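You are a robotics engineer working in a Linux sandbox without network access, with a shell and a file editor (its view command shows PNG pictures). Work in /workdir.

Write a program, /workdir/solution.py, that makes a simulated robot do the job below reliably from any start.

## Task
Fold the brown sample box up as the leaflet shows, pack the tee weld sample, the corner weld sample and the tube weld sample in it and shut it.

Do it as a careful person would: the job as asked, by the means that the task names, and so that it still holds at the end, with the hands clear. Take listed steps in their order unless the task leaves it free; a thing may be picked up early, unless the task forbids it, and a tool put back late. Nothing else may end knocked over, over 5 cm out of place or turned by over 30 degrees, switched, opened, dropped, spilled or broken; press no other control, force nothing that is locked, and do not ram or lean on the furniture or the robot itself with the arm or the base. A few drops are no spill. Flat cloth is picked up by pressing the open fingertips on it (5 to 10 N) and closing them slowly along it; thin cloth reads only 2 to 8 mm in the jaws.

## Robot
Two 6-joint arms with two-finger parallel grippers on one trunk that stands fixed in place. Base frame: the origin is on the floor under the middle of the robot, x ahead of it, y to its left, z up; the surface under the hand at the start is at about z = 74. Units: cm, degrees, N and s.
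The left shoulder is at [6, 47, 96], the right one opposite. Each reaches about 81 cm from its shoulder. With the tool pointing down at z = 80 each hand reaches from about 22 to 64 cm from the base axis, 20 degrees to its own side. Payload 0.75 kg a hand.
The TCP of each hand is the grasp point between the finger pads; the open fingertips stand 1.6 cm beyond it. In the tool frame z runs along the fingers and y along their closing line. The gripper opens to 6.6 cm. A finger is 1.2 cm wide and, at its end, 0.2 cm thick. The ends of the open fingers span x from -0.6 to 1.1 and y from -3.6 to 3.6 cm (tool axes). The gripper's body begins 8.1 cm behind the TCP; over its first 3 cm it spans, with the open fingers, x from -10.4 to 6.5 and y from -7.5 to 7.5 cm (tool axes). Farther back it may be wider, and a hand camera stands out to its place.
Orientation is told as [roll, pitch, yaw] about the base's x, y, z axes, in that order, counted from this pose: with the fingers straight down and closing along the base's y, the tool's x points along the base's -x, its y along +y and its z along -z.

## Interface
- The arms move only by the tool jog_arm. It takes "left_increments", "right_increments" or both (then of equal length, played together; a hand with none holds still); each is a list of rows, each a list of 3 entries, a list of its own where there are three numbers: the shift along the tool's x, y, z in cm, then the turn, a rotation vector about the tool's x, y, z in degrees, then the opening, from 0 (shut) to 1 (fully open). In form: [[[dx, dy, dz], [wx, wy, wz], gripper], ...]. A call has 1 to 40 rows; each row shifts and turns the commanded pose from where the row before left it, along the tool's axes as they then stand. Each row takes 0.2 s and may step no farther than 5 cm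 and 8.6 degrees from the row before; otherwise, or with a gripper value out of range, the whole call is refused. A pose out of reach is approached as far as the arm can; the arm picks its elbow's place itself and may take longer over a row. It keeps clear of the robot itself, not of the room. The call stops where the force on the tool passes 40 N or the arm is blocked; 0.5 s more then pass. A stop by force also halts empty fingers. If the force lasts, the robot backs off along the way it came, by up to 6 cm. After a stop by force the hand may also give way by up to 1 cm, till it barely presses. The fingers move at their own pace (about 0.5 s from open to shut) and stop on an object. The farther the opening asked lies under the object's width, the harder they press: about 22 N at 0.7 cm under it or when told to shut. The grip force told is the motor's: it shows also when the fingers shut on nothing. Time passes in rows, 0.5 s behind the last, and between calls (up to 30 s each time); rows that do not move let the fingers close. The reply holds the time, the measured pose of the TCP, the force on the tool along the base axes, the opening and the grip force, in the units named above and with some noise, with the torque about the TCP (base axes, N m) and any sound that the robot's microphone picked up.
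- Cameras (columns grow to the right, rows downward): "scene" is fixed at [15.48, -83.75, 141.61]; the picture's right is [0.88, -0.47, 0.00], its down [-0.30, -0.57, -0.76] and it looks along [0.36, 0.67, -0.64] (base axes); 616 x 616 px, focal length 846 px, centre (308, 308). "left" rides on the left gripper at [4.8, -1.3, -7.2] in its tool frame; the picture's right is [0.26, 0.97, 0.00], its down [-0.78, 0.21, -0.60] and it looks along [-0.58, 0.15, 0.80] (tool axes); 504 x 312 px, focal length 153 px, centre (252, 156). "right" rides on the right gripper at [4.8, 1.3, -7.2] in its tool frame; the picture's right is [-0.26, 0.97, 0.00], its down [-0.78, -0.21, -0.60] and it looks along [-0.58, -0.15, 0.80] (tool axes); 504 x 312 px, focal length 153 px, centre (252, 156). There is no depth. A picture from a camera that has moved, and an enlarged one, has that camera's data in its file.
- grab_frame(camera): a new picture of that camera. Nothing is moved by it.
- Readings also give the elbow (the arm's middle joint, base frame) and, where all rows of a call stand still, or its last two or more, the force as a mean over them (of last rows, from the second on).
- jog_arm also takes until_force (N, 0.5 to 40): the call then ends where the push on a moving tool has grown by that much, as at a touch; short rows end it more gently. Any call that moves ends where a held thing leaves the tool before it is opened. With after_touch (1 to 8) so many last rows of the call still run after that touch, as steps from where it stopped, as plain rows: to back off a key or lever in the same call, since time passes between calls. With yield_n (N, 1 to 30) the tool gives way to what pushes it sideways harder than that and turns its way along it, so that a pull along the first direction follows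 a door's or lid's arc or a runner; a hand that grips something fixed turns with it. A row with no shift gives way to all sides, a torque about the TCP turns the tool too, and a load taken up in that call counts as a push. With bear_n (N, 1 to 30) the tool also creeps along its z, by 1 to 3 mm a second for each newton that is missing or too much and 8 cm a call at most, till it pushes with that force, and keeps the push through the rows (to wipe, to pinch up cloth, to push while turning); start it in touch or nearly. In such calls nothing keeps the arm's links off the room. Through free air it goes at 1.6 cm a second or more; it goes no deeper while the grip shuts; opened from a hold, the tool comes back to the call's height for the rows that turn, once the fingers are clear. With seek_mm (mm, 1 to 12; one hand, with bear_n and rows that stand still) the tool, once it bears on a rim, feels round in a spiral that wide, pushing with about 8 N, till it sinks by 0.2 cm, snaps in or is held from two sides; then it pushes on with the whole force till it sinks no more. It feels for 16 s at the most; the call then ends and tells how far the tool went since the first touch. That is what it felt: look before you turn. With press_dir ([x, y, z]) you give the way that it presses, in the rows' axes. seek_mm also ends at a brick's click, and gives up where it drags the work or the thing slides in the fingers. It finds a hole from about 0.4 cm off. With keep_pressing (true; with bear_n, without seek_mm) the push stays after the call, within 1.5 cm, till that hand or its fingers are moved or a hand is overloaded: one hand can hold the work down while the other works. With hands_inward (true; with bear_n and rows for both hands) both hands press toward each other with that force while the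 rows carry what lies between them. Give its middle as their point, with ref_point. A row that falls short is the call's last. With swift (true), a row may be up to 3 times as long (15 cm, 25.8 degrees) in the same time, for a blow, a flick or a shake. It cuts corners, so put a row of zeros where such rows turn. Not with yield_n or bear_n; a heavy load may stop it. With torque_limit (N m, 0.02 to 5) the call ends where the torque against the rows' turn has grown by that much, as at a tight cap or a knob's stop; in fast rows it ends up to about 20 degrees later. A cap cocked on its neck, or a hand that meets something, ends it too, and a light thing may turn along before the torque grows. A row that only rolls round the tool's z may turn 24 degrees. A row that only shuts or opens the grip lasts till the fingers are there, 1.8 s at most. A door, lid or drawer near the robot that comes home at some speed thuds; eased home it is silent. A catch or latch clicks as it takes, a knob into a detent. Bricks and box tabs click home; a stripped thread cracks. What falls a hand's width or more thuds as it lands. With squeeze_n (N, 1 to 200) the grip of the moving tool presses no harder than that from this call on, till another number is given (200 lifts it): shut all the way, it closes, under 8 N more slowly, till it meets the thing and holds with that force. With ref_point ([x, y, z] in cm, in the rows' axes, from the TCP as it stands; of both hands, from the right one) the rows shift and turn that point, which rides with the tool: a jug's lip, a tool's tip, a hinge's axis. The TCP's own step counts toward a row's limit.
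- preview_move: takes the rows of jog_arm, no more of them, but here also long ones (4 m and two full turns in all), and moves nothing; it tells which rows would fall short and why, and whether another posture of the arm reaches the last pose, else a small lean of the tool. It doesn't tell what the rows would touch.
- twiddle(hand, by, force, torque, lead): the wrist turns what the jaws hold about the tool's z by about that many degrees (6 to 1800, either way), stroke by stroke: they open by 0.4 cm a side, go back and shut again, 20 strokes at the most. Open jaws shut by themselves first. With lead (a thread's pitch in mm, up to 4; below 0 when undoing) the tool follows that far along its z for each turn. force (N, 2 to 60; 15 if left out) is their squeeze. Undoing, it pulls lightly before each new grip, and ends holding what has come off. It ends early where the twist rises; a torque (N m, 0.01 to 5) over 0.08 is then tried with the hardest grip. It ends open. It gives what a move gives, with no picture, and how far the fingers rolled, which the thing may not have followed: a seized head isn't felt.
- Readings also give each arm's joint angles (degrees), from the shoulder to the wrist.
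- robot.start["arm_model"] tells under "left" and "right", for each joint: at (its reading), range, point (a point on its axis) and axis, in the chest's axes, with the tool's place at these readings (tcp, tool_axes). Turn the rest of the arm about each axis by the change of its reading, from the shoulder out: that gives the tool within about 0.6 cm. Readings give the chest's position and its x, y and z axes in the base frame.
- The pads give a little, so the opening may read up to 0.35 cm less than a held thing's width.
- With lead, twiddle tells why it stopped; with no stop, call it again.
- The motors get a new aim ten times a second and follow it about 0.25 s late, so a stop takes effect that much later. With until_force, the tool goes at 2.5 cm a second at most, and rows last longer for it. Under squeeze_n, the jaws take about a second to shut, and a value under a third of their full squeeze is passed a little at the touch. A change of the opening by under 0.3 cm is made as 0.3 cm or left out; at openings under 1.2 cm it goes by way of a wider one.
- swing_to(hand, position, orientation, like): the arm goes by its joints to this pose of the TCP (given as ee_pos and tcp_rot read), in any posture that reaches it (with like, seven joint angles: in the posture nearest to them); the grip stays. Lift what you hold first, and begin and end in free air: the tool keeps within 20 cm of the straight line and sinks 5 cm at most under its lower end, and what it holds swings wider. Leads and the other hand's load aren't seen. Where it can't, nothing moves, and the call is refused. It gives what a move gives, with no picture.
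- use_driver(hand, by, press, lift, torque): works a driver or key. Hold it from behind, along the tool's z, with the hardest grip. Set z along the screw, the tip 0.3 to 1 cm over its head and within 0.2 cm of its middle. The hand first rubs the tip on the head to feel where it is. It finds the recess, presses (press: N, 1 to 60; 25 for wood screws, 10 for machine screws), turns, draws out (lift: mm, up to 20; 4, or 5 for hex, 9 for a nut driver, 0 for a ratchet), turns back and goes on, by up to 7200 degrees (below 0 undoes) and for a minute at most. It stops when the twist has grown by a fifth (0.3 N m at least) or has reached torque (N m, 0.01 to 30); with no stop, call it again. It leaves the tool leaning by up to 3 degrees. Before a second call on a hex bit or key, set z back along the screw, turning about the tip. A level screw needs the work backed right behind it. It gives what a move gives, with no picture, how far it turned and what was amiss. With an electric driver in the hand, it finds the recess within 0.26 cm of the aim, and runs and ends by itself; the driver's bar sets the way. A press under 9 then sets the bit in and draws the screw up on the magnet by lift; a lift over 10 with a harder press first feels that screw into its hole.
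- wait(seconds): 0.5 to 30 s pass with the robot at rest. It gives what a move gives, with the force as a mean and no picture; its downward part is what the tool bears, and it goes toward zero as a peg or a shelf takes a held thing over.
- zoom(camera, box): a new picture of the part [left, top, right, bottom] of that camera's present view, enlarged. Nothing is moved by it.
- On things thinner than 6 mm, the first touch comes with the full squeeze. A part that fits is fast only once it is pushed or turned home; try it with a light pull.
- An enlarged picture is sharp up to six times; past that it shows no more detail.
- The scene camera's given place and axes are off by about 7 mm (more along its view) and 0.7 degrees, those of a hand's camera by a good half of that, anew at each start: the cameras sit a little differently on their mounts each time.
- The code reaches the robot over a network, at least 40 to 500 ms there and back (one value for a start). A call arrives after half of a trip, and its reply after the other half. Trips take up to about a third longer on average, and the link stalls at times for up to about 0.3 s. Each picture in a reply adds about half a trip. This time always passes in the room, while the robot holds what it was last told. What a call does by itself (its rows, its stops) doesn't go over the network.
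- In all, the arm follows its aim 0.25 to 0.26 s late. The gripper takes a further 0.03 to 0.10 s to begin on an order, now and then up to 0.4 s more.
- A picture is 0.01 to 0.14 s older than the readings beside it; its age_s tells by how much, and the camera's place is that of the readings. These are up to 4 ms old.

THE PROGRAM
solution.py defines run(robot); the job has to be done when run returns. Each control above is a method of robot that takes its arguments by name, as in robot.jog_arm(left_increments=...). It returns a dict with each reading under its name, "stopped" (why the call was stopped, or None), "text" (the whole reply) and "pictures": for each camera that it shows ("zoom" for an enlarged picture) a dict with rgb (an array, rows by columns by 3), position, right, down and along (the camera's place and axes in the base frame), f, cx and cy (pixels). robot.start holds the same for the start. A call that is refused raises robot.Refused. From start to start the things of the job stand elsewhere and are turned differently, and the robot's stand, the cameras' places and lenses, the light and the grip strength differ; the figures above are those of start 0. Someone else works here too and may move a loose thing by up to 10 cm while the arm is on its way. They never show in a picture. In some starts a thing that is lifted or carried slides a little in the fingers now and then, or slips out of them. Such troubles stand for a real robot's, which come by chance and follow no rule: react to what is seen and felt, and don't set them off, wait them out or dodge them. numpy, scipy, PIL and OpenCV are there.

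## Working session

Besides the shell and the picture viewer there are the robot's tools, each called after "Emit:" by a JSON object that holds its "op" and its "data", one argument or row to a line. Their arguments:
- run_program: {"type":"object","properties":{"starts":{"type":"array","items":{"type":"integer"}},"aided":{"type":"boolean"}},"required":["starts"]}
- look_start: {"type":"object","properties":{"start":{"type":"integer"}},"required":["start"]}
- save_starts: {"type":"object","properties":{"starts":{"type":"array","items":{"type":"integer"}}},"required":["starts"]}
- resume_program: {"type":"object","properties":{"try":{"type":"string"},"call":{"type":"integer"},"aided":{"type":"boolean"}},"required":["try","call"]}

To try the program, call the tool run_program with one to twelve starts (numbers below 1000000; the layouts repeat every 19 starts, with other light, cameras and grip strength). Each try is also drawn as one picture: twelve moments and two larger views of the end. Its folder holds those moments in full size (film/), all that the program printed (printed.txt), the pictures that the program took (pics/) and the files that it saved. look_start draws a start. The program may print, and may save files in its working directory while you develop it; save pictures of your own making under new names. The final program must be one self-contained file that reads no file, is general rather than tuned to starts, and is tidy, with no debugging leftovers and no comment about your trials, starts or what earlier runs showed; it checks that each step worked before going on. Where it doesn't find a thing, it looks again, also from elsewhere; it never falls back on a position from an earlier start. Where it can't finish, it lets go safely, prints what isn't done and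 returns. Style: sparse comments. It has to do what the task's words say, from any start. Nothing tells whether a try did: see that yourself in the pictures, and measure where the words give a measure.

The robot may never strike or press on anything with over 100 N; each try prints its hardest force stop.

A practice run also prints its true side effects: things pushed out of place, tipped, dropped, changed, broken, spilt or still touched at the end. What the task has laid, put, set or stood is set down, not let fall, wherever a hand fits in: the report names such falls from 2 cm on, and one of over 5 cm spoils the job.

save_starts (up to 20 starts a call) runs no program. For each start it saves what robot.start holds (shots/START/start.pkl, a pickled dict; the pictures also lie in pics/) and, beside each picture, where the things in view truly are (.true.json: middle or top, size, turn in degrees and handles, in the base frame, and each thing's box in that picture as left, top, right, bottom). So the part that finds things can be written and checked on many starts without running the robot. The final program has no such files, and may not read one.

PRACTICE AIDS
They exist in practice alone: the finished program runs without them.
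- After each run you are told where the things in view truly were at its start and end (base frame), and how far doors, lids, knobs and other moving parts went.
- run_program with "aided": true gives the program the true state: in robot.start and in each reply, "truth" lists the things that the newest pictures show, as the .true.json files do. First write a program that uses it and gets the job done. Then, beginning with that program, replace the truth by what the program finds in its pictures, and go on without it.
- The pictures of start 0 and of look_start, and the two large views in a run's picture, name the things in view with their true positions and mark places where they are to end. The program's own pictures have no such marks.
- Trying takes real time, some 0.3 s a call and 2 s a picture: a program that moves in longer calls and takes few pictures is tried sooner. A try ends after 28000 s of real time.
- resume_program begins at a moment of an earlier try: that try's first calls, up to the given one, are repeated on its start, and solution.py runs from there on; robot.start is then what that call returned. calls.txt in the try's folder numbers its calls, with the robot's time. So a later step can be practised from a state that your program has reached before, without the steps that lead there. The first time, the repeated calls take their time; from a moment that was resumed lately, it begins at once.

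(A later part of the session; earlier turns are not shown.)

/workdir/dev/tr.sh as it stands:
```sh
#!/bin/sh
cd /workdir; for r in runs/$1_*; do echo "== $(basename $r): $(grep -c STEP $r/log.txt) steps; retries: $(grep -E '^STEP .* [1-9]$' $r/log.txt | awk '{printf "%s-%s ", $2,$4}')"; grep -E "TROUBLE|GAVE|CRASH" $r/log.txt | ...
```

Emit:
{"op": "run_program", "data": {
  "starts": [221,222,230,231,232,233,234,235,236,237,238,239],
  "aided": true
}}

```text
start 221: the program ran to its end; ended at 919 s after 530 calls; force stops 0; side effects: none; picture: runs/111_start221/film.png
truly, at the start (base frame, cm): brown sample box middle [46.5, -2.7, 74.1], turned 75.0 degrees; tee weld sample middle [27.7, 23.3, 75.0], turned -3.0 degrees; brown sample box inside top [46.3, -2.7, 74.3], turned 75.0 degrees; corner weld sample middle [43.9, 33.5, 75.0], turned -1.0 degrees; tube weld sample middle [29.0, -13.8, 75.0], turned 9.0 degrees; brown sample box left lid wing middle [29.4, -8.6, 74.1], turned to 0.0 degrees (shut 90.0, open 0.0); brown sample box lid middle [32.2, 1.1, 74.1], turned to -0.0 degrees (shut 90.0, open 0.0); brown sample box lid flap middle [25.8, 2.8, 74.1], turned to 0.0 degrees (shut 90.0, open 0.0); brown sample box left back ear middle [36.3, -11.5, 74.1], turned to 0.0 degrees (shut 90.0, open 0.0); brown sample box back wall middle [39.1, -0.7, 74.1], turned to -0.0 degrees (shut 90.0, open 0.0); brown sample box right lid wing middle [34.6, 10.9, 74.1], turned to 0.0 degrees (shut 90.0, open 0.0); brown sample box left side middle [43.6, -13.4, 74.1], turned to 0.0 degrees (shut 90.0, open 0.0); brown sample box right back ear middle [42.0, 10.0, 74.1], turned to 0.0 degrees (shut 90.0, open 0.0); brown sample box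 right side middle [49.3, 8.1, 74.1], turned to 0.0 degrees (shut 90.0, open 0.0); brown sample box left front ear middle [51.1, -15.4, 74.1], turned to -0.0 degrees (shut 90.0, open 0.0); brown sample box front wall middle [53.8, -4.6, 74.1], turned to -0.0 degrees (shut 90.0, open 0.0)
truly, at the end (base frame, cm): brown sample box inside top [36.2, -2.4, 74.3], turned -36.0 degrees; brown sample box wall top middle [33.0, -6.9, 78.1], turned to 80.7 degrees (shut 90.0, open 0.0); brown sample box front wall middle [32.8, -7.2, 76.1], turned to 89.3 degrees (shut 90.0, open 0.0); brown sample box inner wall middle [33.2, -6.6, 76.2], turned to 98.1 degrees (shut 90.0, open 0.0); brown sample box left side middle [28.7, 2.8, 76.1], turned to 91.2 degrees (shut 90.0, open 0.0); brown sample box right side middle [43.6, -7.9, 76.1], turned to 89.9 degrees (shut 90.0, open 0.0); brown sample box lid middle [36.5, -2.0, 77.9], turned to 94.9 degrees (shut 90.0, open 0.0); brown sample box back wall middle [39.5, 2.1, 76.1], turned to 87.1 degrees (shut 90.0, open 0.0)
truly, parts that move: brown sample box left lid wing turns from 90 (shut) to 0 (open) degrees: 0 at the start, 0 to 172 on the way, 98.2 at the end; brown sample box lid turns from 90 (shut) to 0 (open) degrees: -0 at the start, -1.9 to 94.9 on the way, 94.9 at the end; brown sample box lid flap turns from 90 (shut) to 0 (open) degrees: 0 at the start, 0 to 118 on the way, 84.5 at the end; brown sample box left back ear turns from 90 (shut) to 0 (open) degrees: 0 at the start, -70 to 172 on the way, 97.4 at the end; brown sample box back wall turns from 90 (shut) to 0 (open) degrees: -0 at the start, -0.3 to 91 on the way, 87.1 at the end; brown sample box right lid wing turns from 90 (shut) to 0 (open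) degrees: 0 at the start, 0 to 172 on the way, 98.3 at the end; brown sample box left side turns from 90 (shut) to 0 (open) degrees: 0 at the start, -0.1 to 158 on the way, 91.2 at the end; brown sample box right back ear turns from 90 (shut) to 0 (open) degrees: 0 at the start, -27.9 to 172 on the way, 96.8 at the end

start 222: the program ran to its end; ended at 980 s after 544 calls; force stops 0; side effects: none; picture: runs/111_start222/film.png
truly, at the start (base frame, cm): brown sample box middle [37.6, -10.2, 74.1], turned -102.0 degrees; tee weld sample middle [37.4, 15.7, 75.0], turned -55.0 degrees; brown sample box inside top [37.8, -10.3, 74.3], turned -102.0 degrees; corner weld sample middle [51.5, 9.7, 75.0], turned 161.0 degrees; tube weld sample middle [38.7, -29.1, 75.0], turned -5.0 degrees; brown sample box left front ear middle [32.4, 2.2, 74.1], turned to -0.0 degrees (shut 90.0, open 0.0); brown sample box left side middle [40.0, 0.6, 74.1], turned to 0.0 degrees (shut 90.0, open 0.0); brown sample box right side middle [35.2, -21.1, 74.1], turned to 0.0 degrees (shut 90.0, open 0.0); brown sample box left back ear middle [47.3, -1.0, 74.1], turned to 0.0 degrees (shut 90.0, open 0.0); brown sample box right front ear middle [27.7, -19.4, 74.1], turned to -0.0 degrees (shut 90.0, open 0.0); brown sample box front wall middle [30.2, -8.6, 74.1], turned to -0.0 degrees (shut 90.0, open 0.0); brown sample box right back ear middle [42.6, -22.7, 74.1], turned to 0.0 degrees (shut 90.0, open 0.0); brown sample box wall top middle [27.9, -8.1, 74.1], turned to -0.0 degrees (shut 90.0, open 0.0); brown sample box inner wall middle [25.7, -7.7, 74.1], turned to -0.0 degrees (shut 90.0, open 0.0); brown sample box back wall middle [45.1,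 -11.9, 74.1], turned to -0.0 degrees (shut 90.0, open 0.0); brown sample box right lid wing middle [50.1, -23.3, 74.1], turned to 0.0 degrees (shut 90.0, open 0.0)
truly, at the end (base frame, cm): brown sample box inside top [35.0, 2.3, 74.3], turned -29.0 degrees; brown sample box left side middle [27.0, 6.6, 76.1], turned to 91.5 degrees (shut 90.0, open 0.0); brown sample box back wall middle [37.7, 7.2, 76.1], turned to 87.0 degrees (shut 90.0, open 0.0); brown sample box wall top middle [32.3, -2.5, 78.1], turned to 80.2 degrees (shut 90.0, open 0.0); brown sample box lid middle [35.3, 2.8, 77.8], turned to 95.7 degrees (shut 90.0, open 0.0); brown sample box front wall middle [32.1, -2.8, 76.1], turned to 89.3 degrees (shut 90.0, open 0.0); brown sample box inner wall middle [32.5, -2.2, 76.3], turned to 98.6 degrees (shut 90.0, open 0.0); brown sample box right side middle [42.9, -2.3, 76.1], turned to 89.8 degrees (shut 90.0, open 0.0)
truly, parts that move: brown sample box left front ear turns from 90 (shut) to 0 (open) degrees: -0 at the start, -64.4 to 168.1 on the way, 89.5 at the end; brown sample box left side turns from 90 (shut) to 0 (open) degrees: 0 at the start, 0 to 156 on the way, 91.5 at the end; brown sample box right side turns from 90 (shut) to 0 (open) degrees: 0 at the start, 0 to 145.2 on the way, 89.8 at the end; brown sample box left back ear turns from 90 (shut) to 0 (open) degrees: 0 at the start, -64.4 to 172 on the way, 96.7 at the end; brown sample box right front ear turns from 90 (shut) to 0 (open) degrees: -0 at the start, -25.1 to 164.9 on the way, 89.5 at the end; brown sample box front wall turns from 90 (shut) to 0 (open) degrees: -0 at the start, -0.2 to 91.6 on the way, 89.3 at the end; brown sample box right back ear turns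 from 90 (shut) to 0 (open) degrees: 0 at the start, -25.1 to 172 on the way, 96.4 at the end; brown sample box wall top turns from 90 (shut) to 0 (open) degrees: -0 at the start, -0 to 98.2 on the way, 80.2 at the end

start 230: the program ran to its end; ended at 831 s after 479 calls; force stops 0; side effects: none; picture: runs/111_start230/film.png
truly, at the start (base frame, cm): brown sample box middle [44.4, -2.5, 74.1], turned -20.0 degrees; tee weld sample middle [24.0, 7.6, 75.0], turned 24.0 degrees; brown sample box inside top [44.5, -2.4, 74.3], turned -20.0 degrees; corner weld sample middle [35.1, 26.5, 75.0], turned 74.0 degrees; tube weld sample middle [64.9, -13.8, 75.0], turned -152.0 degrees; brown sample box left front ear middle [31.4, -6.1, 74.1], turned to -0.0 degrees (shut 90.0, open 0.0); brown sample box left side middle [34.0, 1.2, 74.1], turned to 0.0 degrees (shut 90.0, open 0.0); brown sample box left lid wing middle [40.0, 15.0, 74.1], turned to 0.0 degrees (shut 90.0, open 0.0); brown sample box left back ear middle [36.5, 8.3, 74.1], turned to 0.0 degrees (shut 90.0, open 0.0); brown sample box wall top middle [41.1, -11.9, 74.1], turned to -0.0 degrees (shut 90.0, open 0.0); brown sample box inner wall middle [40.4, -14.0, 74.1], turned to 0.0 degrees (shut 90.0, open 0.0); brown sample box front wall middle [41.9, -9.7, 74.1], turned to -0.0 degrees (shut 90.0, open 0.0); brown sample box lid middle [49.4, 11.4, 74.1], turned to -0.0 degrees (shut 90.0, open 0.0); brown sample box back wall middle [47.0, 4.7, 74.1], turned to -0.0 degrees (shut 90.0, open 0.0); brown sample box lid flap middle [51.6, 17.6, 74.1], turned to 0.0 degrees (shut 90.0, open 0.0); brown sample box right front ear middle [52.3, -13.5, 74.1], turned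 to -0.0 degrees (shut 90.0, open 0.0)
truly, at the end (base frame, cm): brown sample box inside top [33.0, -0.6, 74.3], turned -39.0 degrees; brown sample box wall top middle [29.5, -4.9, 78.1], turned to 81.0 degrees (shut 90.0, open 0.0); brown sample box front wall middle [29.3, -5.2, 76.1], turned to 89.3 degrees (shut 90.0, open 0.0); brown sample box left lid wing middle [26.5, 5.0, 76.3], turned to 97.0 degrees (shut 90.0, open 0.0); brown sample box left side middle [25.8, 4.9, 76.1], turned to 91.5 degrees (shut 90.0, open 0.0); brown sample box inner wall middle [29.7, -4.6, 76.2], turned to 97.8 degrees (shut 90.0, open 0.0); brown sample box lid flap middle [30.0, -4.3, 75.9], turned to 83.2 degrees (shut 90.0, open 0.0); brown sample box right side middle [40.0, -6.5, 76.1], turned to 90.0 degrees (shut 90.0, open 0.0); brown sample box back wall middle [36.5, 3.7, 76.1], turned to 87.1 degrees (shut 90.0, open 0.0); brown sample box lid middle [33.3, -0.2, 77.7], turned to 96.2 degrees (shut 90.0, open 0.0); sample box leaflet middle [69.6, 31.3, 87.3], turned -41.0 degrees
truly, parts that move: brown sample box left front ear turns from 90 (shut) to 0 (open) degrees: -0 at the start, -59.6 to 164.2 on the way, 89.5 at the end; brown sample box left side turns from 90 (shut) to 0 (open) degrees: 0 at the start, 0 to 154.6 on the way, 91.5 at the end; brown sample box left lid wing turns from 90 (shut) to 0 (open) degrees: 0 at the start, 0 to 171.6 on the way, 97 at the end; brown sample box left back ear turns from 90 (shut) to 0 (open) degrees: 0 at the start, -59.6 to 172 on the way, 101.2 at the end; brown sample box wall top turns from 90 (shut) to 0 (open) degrees: -0 at the start, -0 to 98.5 on the way, 81 at the end; brown sample box inner wall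 turns from 90 (shut) to 0 (open) degrees: 0 at the start, 0 to 110.5 on the way, 97.8 at the end; brown sample box front wall turns from 90 (shut) to 0 (open) degrees: -0 at the start, -0 to 91.6 on the way, 89.3 at the end; brown sample box lid turns from 90 (shut) to 0 (open) degrees: -0 at the start, -2.4 to 96.2 on the way, 96.2 at the end

start 231: the program ran to its end; ended at 824 s after 460 calls; force stops 0; side effects: none; picture: runs/111_start231/film.png
truly, at the start (base frame, cm): brown sample box middle [37.2, 5.8, 74.1], turned -56.0 degrees; tee weld sample middle [22.3, 22.8, 75.0], turned -1.0 degrees; brown sample box inside top [37.3, 5.9, 74.3], turned -56.0 degrees; corner weld sample middle [27.9, 33.6, 75.0], turned 73.0 degrees; tube weld sample middle [55.1, -1.7, 75.0], turned -70.0 degrees; brown sample box left lid wing middle [43.9, 22.6, 74.1], turned to 0.0 degrees (shut 90.0, open 0.0); brown sample box left back ear middle [37.2, 19.3, 74.1], turned to 0.0 degrees (shut 90.0, open 0.0); brown sample box inner wall middle [27.1, -1.0, 74.1], turned to 0.0 degrees (shut 90.0, open 0.0); brown sample box wall top middle [29.0, 0.3, 74.1], turned to -0.0 degrees (shut 90.0, open 0.0); brown sample box front wall middle [30.9, 1.6, 74.1], turned to -0.0 degrees (shut 90.0, open 0.0); brown sample box right front ear middle [37.0, -7.7, 74.1], turned to -0.0 degrees (shut 90.0, open 0.0); brown sample box left side middle [30.9, 15.0, 74.1], turned to 0.0 degrees (shut 90.0, open 0.0); brown sample box left front ear middle [24.5, 10.7, 74.1], turned to -0.0 degrees (shut 90.0, open 0.0); brown sample box right side middle [43.4, -3.3, 74.1], turned to 0.0 degrees (shut 90.0, open 0.0); brown sample box lid flap middle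 [54.9, 17.9, 74.1], turned to 0.0 degrees (shut 90.0, open 0.0); brown sample box lid middle [49.4, 14.1, 74.1], turned to -0.0 degrees (shut 90.0, open 0.0)
truly, at the end (base frame, cm): brown sample box inside top [35.0, -3.2, 74.3], turned -32.0 degrees; brown sample box wall top middle [32.1, -7.9, 78.1], turned to 80.2 degrees (shut 90.0, open 0.0); brown sample box front wall middle [31.9, -8.1, 76.1], turned to 89.3 degrees (shut 90.0, open 0.0); brown sample box inner wall middle [32.3, -7.5, 76.3], turned to 98.6 degrees (shut 90.0, open 0.0); brown sample box lid flap middle [32.5, -7.2, 76.0], turned to 83.3 degrees (shut 90.0, open 0.0); brown sample box right side middle [42.7, -8.1, 76.1], turned to 90.3 degrees (shut 90.0, open 0.0); brown sample box right lid wing middle [42.4, -7.4, 76.4], turned to 96.9 degrees (shut 90.0, open 0.0); brown sample box lid middle [35.3, -2.7, 77.8], turned to 96.1 degrees (shut 90.0, open 0.0); brown sample box left side middle [27.2, 1.5, 76.1], turned to 91.4 degrees (shut 90.0, open 0.0); brown sample box back wall middle [37.9, 1.6, 76.1], turned to 87.0 degrees (shut 90.0, open 0.0); sample box leaflet middle [68.7, 26.6, 87.3], turned -48.0 degrees
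truly, parts that move: brown sample box left lid wing turns from 90 (shut) to 0 (open) degrees: 0 at the start, 0 to 171.9 on the way, 97.6 at the end; brown sample box left back ear turns from 90 (shut) to 0 (open) degrees: 0 at the start, -69.7 to 172 on the way, 92.2 at the end; brown sample box inner wall turns from 90 (shut) to 0 (open) degrees: 0 at the start, 0 to 111 on the way, 98.6 at the end; brown sample box wall top turns from 90 (shut) to 0 (open) degrees: -0 at the start, -0 to 98.4 on the way, 80.2 at the end; brown sample box front wall turns from 90 (shut) to 0 (open) degrees: -0 at the start, -0.2 to 91.5 on the way, 89.3 at the end; brown sample box right front ear turns from 90 (shut) to 0 (open) degrees: -0 at the start, -52 to 164.2 on the way, 89.5 at the end; brown sample box left side turns from 90 (shut) to 0 (open) degrees: 0 at the start, 0 to 158.1 on the way, 91.4 at the end; brown sample box left front ear turns from 90 (shut) to 0 (open) degrees: -0 at the start, -69.8 to 160.3 on the way, 89.5 at the end

start 232: the program ran to its end; ended at 941 s after 495 calls; force stops 0; side effects: none; picture: runs/111_start232/film.png
truly, at the start (base frame, cm): brown sample box middle [45.5, 8.6, 74.1], turned 157.0 degrees; tee weld sample middle [31.3, 31.0, 75.0], turned 63.0 degrees; brown sample box inside top [45.4, 8.4, 74.3], turned 157.0 degrees; corner weld sample middle [28.4, 18.1, 75.0], turned 101.0 degrees; tube weld sample middle [48.2, -16.7, 75.0], turned -86.0 degrees; brown sample box right front ear middle [38.3, 20.1, 74.1], turned to -0.0 degrees (shut 90.0, open 0.0); sample box leaflet middle [58.8, 41.5, 87.3], turned -24.0 degrees; brown sample box inner wall middle [50.3, 19.8, 74.1], turned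 to 0.0 degrees (shut 90.0, open 0.0); brown sample box wall top middle [49.4, 17.7, 74.1], turned to -0.0 degrees (shut 90.0, open 0.0); brown sample box front wall middle [48.5, 15.6, 74.1], turned to -0.0 degrees (shut 90.0, open 0.0); brown sample box right side middle [35.3, 13.0, 74.1], turned to 0.0 degrees (shut 90.0, open 0.0); brown sample box right lid wing middle [30.3, -1.2, 74.1], turned to 0.0 degrees (shut 90.0, open 0.0); brown sample box lid flap middle [37.1, -11.1, 74.1], turned to 0.0 degrees (shut 90.0, open 0.0); brown sample box lid middle [39.7, -4.9, 74.1], turned to -0.0 degrees (shut 90.0, open 0.0); brown sample box right back ear middle [32.3, 6.0, 74.1], turned to 0.0 degrees (shut 90.0, open 0.0); brown sample box back wall middle [42.5, 1.6, 74.1], turned to -0.0 degrees (shut 90.0, open 0.0)
truly, at the end (base frame, cm): brown sample box inside top [34.8, -1.1, 74.3], turned -32.0 degrees; brown sample box wall top middle [32.0, -5.8, 78.1], turned to 79.7 degrees (shut 90.0, open 0.0); brown sample box front wall middle [31.8, -6.1, 76.1], turned to 89.3 degrees (shut 90.0, open 0.0); brown sample box inner wall middle [32.2, -5.5, 76.3], turned to 99.0 degrees (shut 90.0, open 0.0); brown sample box lid flap middle [32.4, -5.1, 75.9], turned to 83.1 degrees (shut 90.0, open 0.0); brown sample box left side middle [27.0, 3.5, 76.1], turned to 91.8 degrees (shut 90.0, open 0.0); sample box leaflet middle [58.8, 41.5, 87.3], turned -24.0 degrees; brown sample box back wall middle [37.8, 3.7, 76.1], turned to 87.1 degrees (shut 90.0, open 0.0); brown sample box right side middle [42.6, -6.0, 76.1], turned to 89.9 degrees (shut 90.0, open 0.0); brown sample box lid middle [35.1, -0.6, 77.7], turned to 96.3 degrees (shut 90.0, open 0.0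)
truly, parts that move: brown sample box right front ear turns from 90 (shut) to 0 (open) degrees: -0 at the start, -22 to 163.6 on the way, 89.5 at the end; brown sample box inner wall turns from 90 (shut) to 0 (open) degrees: 0 at the start, 0 to 111 on the way, 99 at the end; brown sample box wall top turns from 90 (shut) to 0 (open) degrees: -0 at the start, -0 to 98.6 on the way, 79.7 at the end; brown sample box front wall turns from 90 (shut) to 0 (open) degrees: -0 at the start, -0 to 91.6 on the way, 89.3 at the end; brown sample box right side turns from 90 (shut) to 0 (open) degrees: 0 at the start, -0.1 to 143.8 on the way, 89.9 at the end; brown sample box right lid wing turns from 90 (shut) to 0 (open) degrees: 0 at the start, 0 to 172 on the way, 97.4 at the end; brown sample box lid flap turns from 90 (shut) to 0 (open) degrees: 0 at the start, 0 to 109.9 on the way, 83.1 at the end; brown sample box lid turns from 90 (shut) to 0 (open) degrees: -0 at the start, -3.8 to 96.3 on the way, 96.3 at the end

start 233: the program ran to its end; ended at 770 s after 511 calls; force stops 0; side effects: none; picture: runs/111_start233/film.png
truly, at the start (base frame, cm): brown sample box middle [47.7, 6.0, 74.1], turned -35.0 degrees; tee weld sample middle [26.9, 12.7, 75.0], turned -14.0 degrees; brown sample box inside top [47.8, 6.1, 74.3], turned -35.0 degrees; corner weld sample middle [32.5, 22.8, 75.0], turned 52.0 degrees; tube weld sample middle [54.0, -20.4, 75.0], turned -80.0 degrees; brown sample box left lid wing middle [48.0, 24.1, 74.1], turned to 0.0 degrees (shut 90.0, open 0.0); brown sample box left back ear middle [42.9, 18.5, 74.1], turned to 0.0 degrees (shut 90.0, open 0.0); brown sample box left side middle [38.6, 12.4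, 74.1], turned to 0.0 degrees (shut 90.0, open 0.0); brown sample box inner wall middle [40.8, -4.0, 74.1], turned to 0.0 degrees (shut 90.0, open 0.0); brown sample box left front ear middle [34.2, 6.0, 74.1], turned to -0.0 degrees (shut 90.0, open 0.0); brown sample box wall top middle [42.1, -2.1, 74.1], turned to -0.0 degrees (shut 90.0, open 0.0); brown sample box lid middle [56.1, 18.1, 74.1], turned to -0.0 degrees (shut 90.0, open 0.0); brown sample box back wall middle [52.1, 12.3, 74.1], turned to -0.0 degrees (shut 90.0, open 0.0); brown sample box front wall middle [43.4, -0.3, 74.1], turned to -0.0 degrees (shut 90.0, open 0.0); brown sample box lid flap middle [59.9, 23.6, 74.1], turned to 0.0 degrees (shut 90.0, open 0.0); sample box leaflet middle [70.8, 33.1, 87.3], turned -47.0 degrees
truly, at the end (base frame, cm): brown sample box inside top [34.9, -1.9, 74.3], turned -29.0 degrees; brown sample box wall top middle [32.2, -6.7, 78.1], turned to 80.6 degrees (shut 90.0, open 0.0); brown sample box front wall middle [32.0, -7.0, 76.1], turned to 89.3 degrees (shut 90.0, open 0.0); brown sample box inner wall middle [32.3, -6.4, 76.2], turned to 98.2 degrees (shut 90.0, open 0.0); brown sample box lid flap middle [32.6, -6.0, 75.9], turned to 82.8 degrees (shut 90.0, open 0.0); brown sample box right side middle [42.8, -6.6, 76.1], turned to 90.1 degrees (shut 90.0, open 0.0); brown sample box left side middle [26.8, 2.4, 76.1], turned to 89.9 degrees (shut 90.0, open 0.0); brown sample box right lid wing middle [42.5, -5.8, 76.3], turned to 96.9 degrees (shut 90.0, open 0.0); brown sample box lid middle [35.1, -1.5, 77.7], turned to 96.6 degrees (shut 90.0, open 0.0); brown sample box back wall middle [37.6, 2.9, 76.1], turned to 87.1 degrees (shut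 90.0, open 0.0); sample box leaflet middle [70.8, 33.1, 87.3], turned -47.0 degrees
truly, parts that move: brown sample box left lid wing turns from 90 (shut) to 0 (open) degrees: 0 at the start, 0 to 170.9 on the way, 97.4 at the end; brown sample box left back ear turns from 90 (shut) to 0 (open) degrees: 0 at the start, -63.2 to 172 on the way, 100.8 at the end; brown sample box left side turns from 90 (shut) to 0 (open) degrees: 0 at the start, 0 to 156.5 on the way, 89.9 at the end; brown sample box inner wall turns from 90 (shut) to 0 (open) degrees: 0 at the start, 0 to 108.3 on the way, 98.2 at the end; brown sample box left front ear turns from 90 (shut) to 0 (open) degrees: -0 at the start, -63.3 to 168.6 on the way, 89.5 at the end; brown sample box wall top turns from 90 (shut) to 0 (open) degrees: -0 at the start, -0 to 98.2 on the way, 80.6 at the end; brown sample box lid turns from 90 (shut) to 0 (open) degrees: -0 at the start, -3.5 to 96.6 on the way, 96.6 at the end; brown sample box back wall turns from 90 (shut) to 0 (open) degrees: -0 at the start, -1.6 to 91.1 on the way, 87.1 at the end

start 234: the program ran to its end; ended at 896 s after 439 calls; force stops 0; side effects: none; picture: runs/111_start234/film.png
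truly, at the start (base frame, cm): brown sample box middle [38.4, 4.3, 74.1], turned -46.0 degrees; tee weld sample middle [28.0, 19.1, 75.0], turned 24.0 degrees; brown sample box inside top [38.5, 4.4, 74.3], turned -46.0 degrees; corner weld sample middle [24.0, 27.9, 75.0], turned 164.0 degrees; tube weld sample middle [53.9, -16.9, 75.0], turned 83.0 degrees; brown sample box right front ear middle [40.5, -9.1, 74.1], turned to -0.0 degrees (shut 90.0, open 0.0); brown sample box inner wall middle [29.7, -4.2, 74.1], turned to 0.0 degrees (shut 90.0, open 0.0); brown sample box wall top middle [31.3, -2.6, 74.1], turned to -0.0 degrees (shut 90.0, open 0.0); brown sample box front wall middle [32.9, -1.0, 74.1], turned to -0.0 degrees (shut 90.0, open 0.0); brown sample box right side middle [46.1, -3.8, 74.1], turned to 0.0 degrees (shut 90.0, open 0.0); brown sample box left front ear middle [25.1, 6.9, 74.1], turned to -0.0 degrees (shut 90.0, open 0.0); brown sample box left lid wing middle [42.2, 21.9, 74.1], turned to 0.0 degrees (shut 90.0, open 0.0); brown sample box right back ear middle [51.5, 1.5, 74.1], turned to 0.0 degrees (shut 90.0, open 0.0); brown sample box left back ear middle [36.2, 17.5, 74.1], turned to 0.0 degrees (shut 90.0, open 0.0); brown sample box back wall middle [43.9, 9.5, 74.1], turned to -0.0 degrees (shut 90.0, open 0.0); brown sample box left side middle [30.7, 12.3, 74.1], turned to 0.0 degrees (shut 90.0, open 0.0)
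truly, at the end (base frame, cm): brown sample box inside top [34.7, -2.1, 74.3], turned -32.0 degrees; brown sample box wall top middle [31.8, -6.8, 78.1], turned to 80.9 degrees (shut 90.0, open 0.0); brown sample box front wall middle [31.6, -7.1, 76.1], turned to 89.3 degrees (shut 90.0, open 0.0); brown sample box inner wall middle [32.0, -6.5, 76.2], turned to 97.9 degrees (shut 90.0, open 0.0); brown sample box lid flap middle [32.2, -6.1, 75.9], turned to 82.8 degrees (shut 90.0, open 0.0); brown sample box right side middle [42.3, -7.0, 76.1], turned to 91.6 degrees (shut 90.0, open 0.0); brown sample box left side middle [26.8, 2.5, 76.1], turned to 91.7 degrees (shut 90.0, open 0.0); brown sample box lid middle [34.9, -1.7, 77.7], turned to 96.5 degrees (shut 90.0, open 0.0); brown sample box back wall middle [37.6, 2.6, 76.1], turned to 87.1 degrees (shut 90.0, open 0.0)
truly, parts that move: brown sample box right front ear turns from 90 (shut) to 0 (open) degrees: -0 at the start, -71.1 to 164 on the way, 89.5 at the end; brown sample box inner wall turns from 90 (shut) to 0 (open) degrees: 0 at the start, 0 to 110.3 on the way, 97.9 at the end; brown sample box wall top turns from 90 (shut) to 0 (open) degrees: -0 at the start, -0 to 98.9 on the way, 80.9 at the end; brown sample box front wall turns from 90 (shut) to 0 (open) degrees: -0 at the start, -0 to 91.5 on the way, 89.3 at the end; brown sample box right side turns from 90 (shut) to 0 (open) degrees: 0 at the start, -0.1 to 158.6 on the way, 91.6 at the end; brown sample box left front ear turns from 90 (shut) to 0 (open) degrees: -0 at the start, -71.8 to 168.1 on the way, 89.5 at the end; brown sample box left lid wing turns from 90 (shut) to 0 (open) degrees: 0 at the start, 0 to 171.3 on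 the way, 98.2 at the end; brown sample box right back ear turns from 90 (shut) to 0 (open) degrees: 0 at the start, -71.1 to 172 on the way, 93.3 at the end

start 235: the program ran to its end; ended at 832 s after 548 calls; force stops 0; side effects: none; picture: runs/111_start235/film.png
truly, at the start (base frame, cm): brown sample box middle [38.4, -0.5, 74.1], turned -80.0 degrees; tee weld sample middle [34.2, 21.3, 75.0], turned 0.0 degrees; brown sample box inside top [38.6, -0.5, 74.3], turned -80.0 degrees; corner weld sample middle [62.2, 21.0, 75.0], turned -143.0 degrees; tube weld sample middle [40.5, -18.0, 75.0], turned -156.0 degrees; brown sample box right front ear middle [32.8, -12.8, 74.1], turned to -0.0 degrees (shut 90.0, open 0.0); brown sample box right side middle [40.5, -11.4, 74.1], turned to 0.0 degrees (shut 90.0, open 0.0); brown sample box front wall middle [30.9, -1.9, 74.1], turned to -0.0 degrees (shut 90.0, open 0.0); brown sample box wall top middle [28.7, -2.3, 74.1], turned to -0.0 degrees (shut 90.0, open 0.0); brown sample box inner wall middle [26.5, -2.7, 74.1], turned to -0.0 degrees (shut 90.0, open 0.0); brown sample box right back ear middle [47.9, -10.0, 74.1], turned to 0.0 degrees (shut 90.0, open 0.0); brown sample box left side middle [36.4, 10.4, 74.1], turned to 0.0 degrees (shut 90.0, open 0.0); brown sample box left front ear middle [28.8, 9.0, 74.1], turned to -0.0 degrees (shut 90.0, open 0.0); brown sample box back wall middle [45.9, 0.9, 74.1], turned to -0.0 degrees (shut 90.0, open 0.0); brown sample box left back ear middle [43.8, 11.8, 74.1], turned to 0.0 degrees (shut 90.0, open 0.0); brown sample box right lid wing middle [55.0, -7.7, 74.1], turned to 0.0 degrees (shut 90.0, open 0.0)
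truly, at the end (base frame, cm): brown sample box inside top [33.9, -2.2, 74.3], turned -30.0 degrees; brown sample box wall top middle [31.2, -7.0, 78.1], turned to 80.1 degrees (shut 90.0, open 0.0); brown sample box front wall middle [31.0, -7.3, 76.1], turned to 89.3 degrees (shut 90.0, open 0.0); brown sample box inner wall middle [31.4, -6.6, 76.3], turned to 98.7 degrees (shut 90.0, open 0.0); brown sample box right side middle [41.8, -6.9, 76.1], turned to 89.9 degrees (shut 90.0, open 0.0); brown sample box lid middle [34.2, -1.7, 77.7], turned to 96.5 degrees (shut 90.0, open 0.0); brown sample box left side middle [26.0, 2.2, 76.1], turned to 90.7 degrees (shut 90.0, open 0.0); brown sample box back wall middle [36.7, 2.7, 76.1], turned to 87.1 degrees (shut 90.0, open 0.0)
truly, parts that move: brown sample box right front ear turns from 90 (shut) to 0 (open) degrees: -0 at the start, -20.5 to 165.5 on the way, 89.5 at the end; brown sample box right side turns from 90 (shut) to 0 (open) degrees: 0 at the start, -0.1 to 143.3 on the way, 89.9 at the end; brown sample box front wall turns from 90 (shut) to 0 (open) degrees: -0 at the start, -0.2 to 91.8 on the way, 89.3 at the end; brown sample box wall top turns from 90 (shut) to 0 (open) degrees: -0 at the start, -0 to 98.7 on the way, 80.1 at the end; brown sample box inner wall turns from 90 (shut) to 0 (open) degrees: -0 at the start, -0 to 109.7 on the way, 98.7 at the end; brown sample box right back ear turns from 90 (shut) to 0 (open) degrees: 0 at the start, -20.5 to 172 on the way, 99.7 at the end; brown sample box left side turns from 90 (shut) to 0 (open) degrees: 0 at the start, 0 to 156 on the way, 90.7 at the end; brown sample box left front ear turns from 90 (shut) to 0 (open) degrees: -0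 at the start, -64.6 to 164.9 on the way, 89.5 at the end

start 236: the program ran to its end; ended at 914 s after 540 calls; force stops 0; side effects: none; picture: runs/111_start236/film.png
truly, at the start (base frame, cm): brown sample box middle [36.2, -3.8, 74.1], turned -35.0 degrees; tee weld sample middle [39.6, 24.8, 75.0], turned -35.0 degrees; brown sample box inside top [36.3, -3.6, 74.3], turned -35.0 degrees; corner weld sample middle [23.7, 20.0, 75.0], turned 99.0 degrees; tube weld sample middle [62.7, -18.0, 75.0], turned 59.0 degrees; brown sample box front wall middle [31.7, -10.0, 74.1], turned to -0.0 degrees (shut 90.0, open 0.0); brown sample box wall top middle [30.4, -11.8, 74.1], turned to -0.0 degrees (shut 90.0, open 0.0); brown sample box inner wall middle [29.1, -13.7, 74.1], turned to -0.0 degrees (shut 90.0, open 0.0); brown sample box right front ear middle [40.7, -16.5, 74.1], turned to -0.0 degrees (shut 90.0, open 0.0); brown sample box right side middle [45.2, -10.2, 74.1], turned to 0.0 degrees (shut 90.0, open 0.0); brown sample box left front ear middle [22.6, -3.7, 74.1], turned to -0.0 degrees (shut 90.0, open 0.0); brown sample box back wall middle [40.6, 2.5, 74.1], turned to -0.0 degrees (shut 90.0, open 0.0); brown sample box left side middle [27.1, 2.7, 74.1], turned to 0.0 degrees (shut 90.0, open 0.0); brown sample box right back ear middle [49.6, -4.0, 74.1], turned to 0.0 degrees (shut 90.0, open 0.0); brown sample box left back ear middle [31.5, 8.8, 74.1], turned to 0.0 degrees (shut 90.0, open 0.0); brown sample box left lid wing middle [36.6, 14.3, 74.1], turned to 0.0 degrees (shut 90.0, open 0.0)
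truly, at the end (base frame, cm): brown sample box inside top [35.1, -2.5, 74.3], turned -39.0 degrees; brown sample box wall top middle [31.7, -6.8, 78.1], turned to 80.6 degrees (shut 90.0, open 0.0); brown sample box front wall middle [31.5, -7.0, 76.1], turned to 89.3 degrees (shut 90.0, open 0.0); brown sample box inner wall middle [31.9, -6.5, 76.2], turned to 98.2 degrees (shut 90.0, open 0.0); brown sample box lid flap middle [32.2, -6.1, 75.9], turned to 82.9 degrees (shut 90.0, open 0.0); brown sample box right side middle [42.1, -8.3, 76.1], turned to 90.9 degrees (shut 90.0, open 0.0); brown sample box left side middle [27.9, 3.1, 76.1], turned to 91.6 degrees (shut 90.0, open 0.0); brown sample box lid middle [35.4, -2.1, 77.7], turned to 96.5 degrees (shut 90.0, open 0.0); brown sample box back wall middle [38.6, 1.9, 76.1], turned to 87.2 degrees (shut 90.0, open 0.0); sample box leaflet middle [68.1, 24.0, 87.3], turned -33.0 degrees
truly, parts that move: brown sample box front wall turns from 90 (shut) to 0 (open) degrees: -0 at the start, -0.3 to 91.6 on the way, 89.3 at the end; brown sample box wall top turns from 90 (shut) to 0 (open) degrees: -0 at the start, -0.1 to 98.4 on the way, 80.6 at the end; brown sample box inner wall turns from 90 (shut) to 0 (open) degrees: -0 at the start, -0.1 to 108.1 on the way, 98.2 at the end; brown sample box right front ear turns from 90 (shut) to 0 (open) degrees: -0 at the start, -71.2 to 162.6 on the way, 89.5 at the end; brown sample box right side turns from 90 (shut) to 0 (open) degrees: 0 at the start, -0.1 to 158.5 on the way, 90.9 at the end; brown sample box left front ear turns from 90 (shut) to 0 (open) degrees: -0 at the start, -71 to 162.2 on the way, 89.5 at the end; brown sample box back wall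 turns from 90 (shut) to 0 (open) degrees: -0 at the start, -1.5 to 91.2 on the way, 87.2 at the end; brown sample box left side turns from 90 (shut) to 0 (open) degrees: 0 at the start, 0 to 158.2 on the way, 91.6 at the end

start 237: the program ran to its end; ended at 943 s after 595 calls; force stops 0; side effects: none; picture: runs/111_start237/film.png
truly, at the start (base frame, cm): brown sample box middle [44.8, -20.1, 74.1], turned 95.0 degrees; tee weld sample middle [27.0, -5.0, 75.0], turned 18.0 degrees; brown sample box inside top [44.6, -20.1, 74.3], turned 95.0 degrees; corner weld sample middle [36.0, 11.4, 75.0], turned -135.0 degrees; tube weld sample middle [27.6, -45.2, 75.0], turned -143.0 degrees; brown sample box right lid wing middle [29.0, -11.3, 74.1], turned to 0.0 degrees (shut 90.0, open 0.0); brown sample box right back ear middle [36.3, -9.7, 74.1], turned to 0.0 degrees (shut 90.0, open 0.0); brown sample box right side middle [43.9, -9.0, 74.1], turned to 0.0 degrees (shut 90.0, open 0.0); brown sample box left back ear middle [38.2, -31.8, 74.1], turned to 0.0 degrees (shut 90.0, open 0.0); brown sample box lid middle [30.1, -21.4, 74.1], turned to -0.0 degrees (shut 90.0, open 0.0); brown sample box left lid wing middle [30.7, -31.4, 74.1], turned to 0.0 degrees (shut 90.0, open 0.0); brown sample box back wall middle [37.2, -20.8, 74.1], turned to -0.0 degrees (shut 90.0, open 0.0); brown sample box left side middle [45.7, -31.2, 74.1], turned to 0.0 degrees (shut 90.0, open 0.0); brown sample box lid flap middle [23.5, -21.9, 74.1], turned to 0.0 degrees (shut 90.0, open 0.0); brown sample box right front ear middle [51.6, -8.4, 74.1], turned to -0.0 degrees (shut 90.0, open 0.0); brown sample box left front ear middle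 [53.4, -30.5, 74.1], turned to -0.0 degrees (shut 90.0, open 0.0)
truly, at the end (base frame, cm): brown sample box inside top [37.3, -1.8, 74.3], turned -37.0 degrees; brown sample box wall top middle [34.0, -6.2, 78.1], turned to 81.3 degrees (shut 90.0, open 0.0); brown sample box front wall middle [33.8, -6.5, 76.1], turned to 89.3 degrees (shut 90.0, open 0.0); brown sample box inner wall middle [34.2, -5.9, 76.2], turned to 97.6 degrees (shut 90.0, open 0.0); brown sample box left side middle [29.9, 3.6, 76.1], turned to 90.0 degrees (shut 90.0, open 0.0); brown sample box right side middle [44.5, -7.5, 76.1], turned to 89.9 degrees (shut 90.0, open 0.0); brown sample box lid middle [37.6, -1.4, 77.8], turned to 96.0 degrees (shut 90.0, open 0.0); brown sample box back wall middle [40.7, 2.6, 76.1], turned to 87.2 degrees (shut 90.0, open 0.0)
truly, parts that move: brown sample box right lid wing turns from 90 (shut) to 0 (open) degrees: 0 at the start, 0 to 171.7 on the way, 97.6 at the end; brown sample box right back ear turns from 90 (shut) to 0 (open) degrees: 0 at the start, -30.1 to 172 on the way, 91.6 at the end; brown sample box right side turns from 90 (shut) to 0 (open) degrees: 0 at the start, 0 to 147 on the way, 89.9 at the end; brown sample box left back ear turns from 90 (shut) to 0 (open) degrees: 0 at the start, -44.8 to 172 on the way, 99.4 at the end; brown sample box lid turns from 90 (shut) to 0 (open) degrees: -0 at the start, -4.3 to 96 on the way, 96 at the end; brown sample box left lid wing turns from 90 (shut) to 0 (open) degrees: 0 at the start, 0 to 172 on the way, 97.8 at the end; brown sample box back wall turns from 90 (shut) to 0 (open) degrees: -0 at the start, -0.3 to 91.1 on the way, 87.2 at the end; brown sample box left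 side turns from 90 (shut) to 0 (open) degrees: 0 at the start, 0 to 150.3 on the way, 90 at the end

start 238: the program ran to its end; ended at 758 s after 478 calls; force stops 0; side effects: none; picture: runs/111_start238/film.png
truly, at the start (base frame, cm): brown sample box middle [40.6, 12.9, 74.1], turned -64.0 degrees; tee weld sample middle [35.9, 34.6, 75.0], turned 124.0 degrees; brown sample box inside top [40.7, 13.0, 74.3], turned -64.0 degrees; corner weld sample middle [24.6, 31.6, 75.0], turned -96.0 degrees; tube weld sample middle [52.8, -5.5, 75.0], turned -95.0 degrees; brown sample box right front ear middle [38.4, -0.4, 74.1], turned to -0.0 degrees (shut 90.0, open 0.0); brown sample box inner wall middle [29.6, 7.6, 74.1], turned to 0.0 degrees (shut 90.0, open 0.0); brown sample box wall top middle [31.6, 8.6, 74.1], turned to -0.0 degrees (shut 90.0, open 0.0); brown sample box right side middle [45.4, 2.9, 74.1], turned to 0.0 degrees (shut 90.0, open 0.0); brown sample box front wall middle [33.7, 9.6, 74.1], turned to -0.0 degrees (shut 90.0, open 0.0); brown sample box right back ear middle [52.2, 6.2, 74.1], turned to 0.0 degrees (shut 90.0, open 0.0); brown sample box back wall middle [47.4, 16.2, 74.1], turned to -0.0 degrees (shut 90.0, open 0.0); brown sample box left front ear middle [28.8, 19.5, 74.1], turned to -0.0 degrees (shut 90.0, open 0.0); sample box leaflet middle [62.1, 42.7, 87.3], turned -39.0 degrees; brown sample box left back ear middle [42.5, 26.2, 74.1], turned to 0.0 degrees (shut 90.0, open 0.0); brown sample box left lid wing middle [49.6, 28.5, 74.1], turned to 0.0 degrees (shut 90.0, open 0.0)
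truly, at the end (base frame, cm): brown sample box inside top [36.1, 1.7, 74.3], turned -37.0 degrees; brown sample box left lid wing middle [29.5, 7.1, 76.6], turned to 97.4 degrees (shut 90.0, open 0.0); brown sample box left side middle [28.7, 7.0, 76.1], turned to 91.6 degrees (shut 90.0, open 0.0); brown sample box back wall middle [39.4, 6.2, 76.1], turned to 86.9 degrees (shut 90.0, open 0.0); brown sample box wall top middle [32.8, -2.7, 78.1], turned to 78.8 degrees (shut 90.0, open 0.0); brown sample box lid middle [36.4, 2.2, 78.0], turned to 94.1 degrees (shut 90.0, open 0.0); brown sample box front wall middle [32.6, -3.0, 76.1], turned to 89.4 degrees (shut 90.0, open 0.0); brown sample box inner wall middle [33.0, -2.4, 76.3], turned to 100.0 degrees (shut 90.0, open 0.0); brown sample box lid flap middle [33.3, -2.0, 76.3], turned to 85.3 degrees (shut 90.0, open 0.0); sample box leaflet middle [62.1, 42.7, 87.3], turned -39.0 degrees; brown sample box right side middle [43.3, -3.9, 76.1], turned to 89.5 degrees (shut 90.0, open 0.0)
truly, parts that move: brown sample box right front ear turns from 90 (shut) to 0 (open) degrees: -0 at the start, -68.9 to 168.9 on the way, 89.5 at the end; brown sample box inner wall turns from 90 (shut) to 0 (open) degrees: 0 at the start, 0 to 110.8 on the way, 100 at the end; brown sample box wall top turns from 90 (shut) to 0 (open) degrees: -0 at the start, -0 to 97.9 on the way, 78.8 at the end; brown sample box right side turns from 90 (shut) to 0 (open) degrees: 0 at the start, -0.4 to 158.2 on the way, 89.5 at the end; brown sample box front wall turns from 90 (shut) to 0 (open) degrees: -0 at the start, -0 to 91.6 on the way, 89.4 at the end; brown sample box right back ear turns from 90 (shut) to 0 (open) degrees: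 0 at the start, -68.9 to 172 on the way, 100.8 at the end; brown sample box back wall turns from 90 (shut) to 0 (open) degrees: -0 at the start, -0.5 to 91.1 on the way, 86.9 at the end; brown sample box left front ear turns from 90 (shut) to 0 (open) degrees: -0 at the start, -71 to 165.6 on the way, 89.5 at the end

start 239: the program ran to its end; ended at 740 s after 468 calls; force stops 1, the hardest at 40 N; side effects: none; picture: runs/111_start239/film.png
truly, at the start (base frame, cm): brown sample box middle [37.9, 10.3, 74.1], turned -56.0 degrees; tee weld sample middle [35.7, 30.4, 75.0], turned 58.0 degrees; brown sample box inside top [38.0, 10.4, 74.3], turned -56.0 degrees; corner weld sample middle [25.5, 32.5, 75.0], turned -79.0 degrees; tube weld sample middle [52.6, -7.6, 75.0], turned 123.0 degrees; brown sample box left lid wing middle [44.7, 27.1, 74.1], turned to 0.0 degrees (shut 90.0, open 0.0); brown sample box left back ear middle [38.0, 23.7, 74.1], turned to 0.0 degrees (shut 90.0, open 0.0); brown sample box inner wall middle [27.7, 3.6, 74.1], turned to 0.0 degrees (shut 90.0, open 0.0); sample box leaflet middle [69.9, 34.8, 87.3], turned -38.0 degrees; brown sample box wall top middle [29.6, 4.8, 74.1], turned to -0.0 degrees (shut 90.0, open 0.0); brown sample box front wall middle [31.5, 6.1, 74.1], turned to -0.0 degrees (shut 90.0, open 0.0); brown sample box right front ear middle [37.6, -3.2, 74.1], turned to -0.0 degrees (shut 90.0, open 0.0); brown sample box lid flap middle [55.6, 22.2, 74.1], turned to 0.0 degrees (shut 90.0, open 0.0); brown sample box lid middle [50.1, 18.5, 74.1], turned to -0.0 degrees (shut 90.0, open 0.0); brown sample box left side middle [31.7, 19.6, 74.1], turned to 0.0 degrees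 (shut 90.0, open 0.0); brown sample box right side middle [44.0, 1.1, 74.1], turned to 0.0 degrees (shut 90.0, open 0.0)
truly, at the end (base frame, cm): brown sample box inside top [33.2, -0.7, 74.3], turned -36.0 degrees; brown sample box wall top middle [30.0, -5.1, 78.1], turned to 80.7 degrees (shut 90.0, open 0.0); brown sample box front wall middle [29.8, -5.4, 76.1], turned to 89.3 degrees (shut 90.0, open 0.0); brown sample box inner wall middle [30.2, -4.8, 76.2], turned to 98.1 degrees (shut 90.0, open 0.0); brown sample box left lid wing middle [26.6, 4.7, 76.3], turned to 95.6 degrees (shut 90.0, open 0.0); brown sample box left side middle [25.8, 4.6, 76.1], turned to 91.8 degrees (shut 90.0, open 0.0); brown sample box lid flap middle [30.5, -4.4, 75.9], turned to 82.9 degrees (shut 90.0, open 0.0); brown sample box right side middle [40.5, -6.2, 76.1], turned to 91.8 degrees (shut 90.0, open 0.0); brown sample box back wall middle [36.6, 3.8, 76.1], turned to 87.1 degrees (shut 90.0, open 0.0); brown sample box lid middle [33.6, -0.2, 77.7], turned to 96.5 degrees (shut 90.0, open 0.0); sample box leaflet middle [69.9, 34.8, 87.3], turned -38.0 degrees
truly, parts that move: brown sample box left lid wing turns from 90 (shut) to 0 (open) degrees: 0 at the start, 0 to 170.1 on the way, 95.6 at the end; brown sample box left back ear turns from 90 (shut) to 0 (open) degrees: 0 at the start, -70.2 to 172 on the way, 99.4 at the end; brown sample box inner wall turns from 90 (shut) to 0 (open) degrees: 0 at the start, 0 to 110.1 on the way, 98.1 at the end; brown sample box wall top turns from 90 (shut) to 0 (open) degrees: -0 at the start, -0 to 98.8 on the way, 80.7 at the end; brown sample box front wall turns from 90 (shut) to 0 (open) degrees: -0 at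 the start, -0 to 91.4 on the way, 89.3 at the end; brown sample box right front ear turns from 90 (shut) to 0 (open) degrees: -0 at the start, -71 to 164.3 on the way, 89.5 at the end; brown sample box lid flap turns from 90 (shut) to 0 (open) degrees: 0 at the start, 0 to 118.1 on the way, 82.9 at the end; brown sample box lid turns from 90 (shut) to 0 (open) degrees: -0 at the start, -2.4 to 96.5 on the way, 96.5 at the end
```

```bash
cd /workdir && dev/tr.sh 111; grep -c DONE runs/111_*/log.txt; grep -h -B3 -A3 "STOP.*40\|STOP.*force" runs/111_start239/log.txt | cut -c1-220 | head -30
```

```text
== 111_start221: 24 steps; retries: pack-corner 
== 111_start222: 28 steps; retries: pack-tee pack-corner pack-corner 
== 111_start230: 23 steps; retries: 
== 111_start231: 24 steps; retries: fold-side 
== 111_start232: 24 steps; retries: 
== 111_start233: 25 steps; retries: fold-side fold-ear 
      2 TROUBLE fold an ear in a hand was stopped: out of reach
== 111_start234: 23 steps; retries: 
== 111_start235: 29 steps; retries: put-tee pack-tee pack-tee pack-tee 
      1 TROUBLE put the tee sample aside the tee sample is not in the jaws
      1 TROUBLE pack the tee sample a hand was stopped: stopped in row 15 (left hand): the held thing left the tool; the commanded pose is
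== 111_start236: 25 steps; retries: put-tee fold-side 
      1 TROUBLE put the tee sample aside a hand was stopped: out of reach
== 111_start237: 27 steps; retries: fold-ear fold-ear fold-wings 
      1 TROUBLE fold an ear in the hands cannot get at the box
== 111_start238: 24 steps; retries: fold-side 
== 111_start239: 25 steps; retries: fold-side 
      1 TROUBLE fold a side up a hand was stopped: stopped in row 5 (left hand): the force on the tool passed its limit at 40 N (the readi
runs/111_start221/log.txt:1
runs/111_start222/log.txt:1
runs/111_start230/log.txt:1
runs/111_start231/log.txt:1
runs/111_start232/log.txt:1
runs/111_start233/log.txt:1
runs/111_start234/log.txt:1
runs/111_start235/log.txt:1
runs/111_start236/log.txt:1
runs/111_start237/log.txt:1
runs/111_start238/log.txt:1
runs/111_start239/log.txt:1
STEP fold a side up 0
share ((1.1621224449523573), 'left', (Plane((-9.15), -1, 0),), ((3, 0), 40, -30, 45))
  look #127 t=193  358/23 ls=0/1 rs=92/93 rfe=-39/-37 rbe=-40/-37 [ 38.1  -3.9 -47.9] err[0.2 0.1 0.1]
  STOP 132 stopped in row 5 (left hand): the force on the tool passed its limit at 40 N (the readings are from after the stop); the
TROUBLE fold a side up a hand was stopped: stopped in row 5 (left hand): the force on the tool passed its limit at 40 N (the readings are from after the stop); the commanded pose is now the measured one
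  snap #132 t=201 
  look #138 t=208  477/5 ls=2/1 rs=91/91 rfe=-38/-37 rbe=-40/-37 [ 38.4  -4.5 -46.6] err[ 0.2  0.  -0.6]
```

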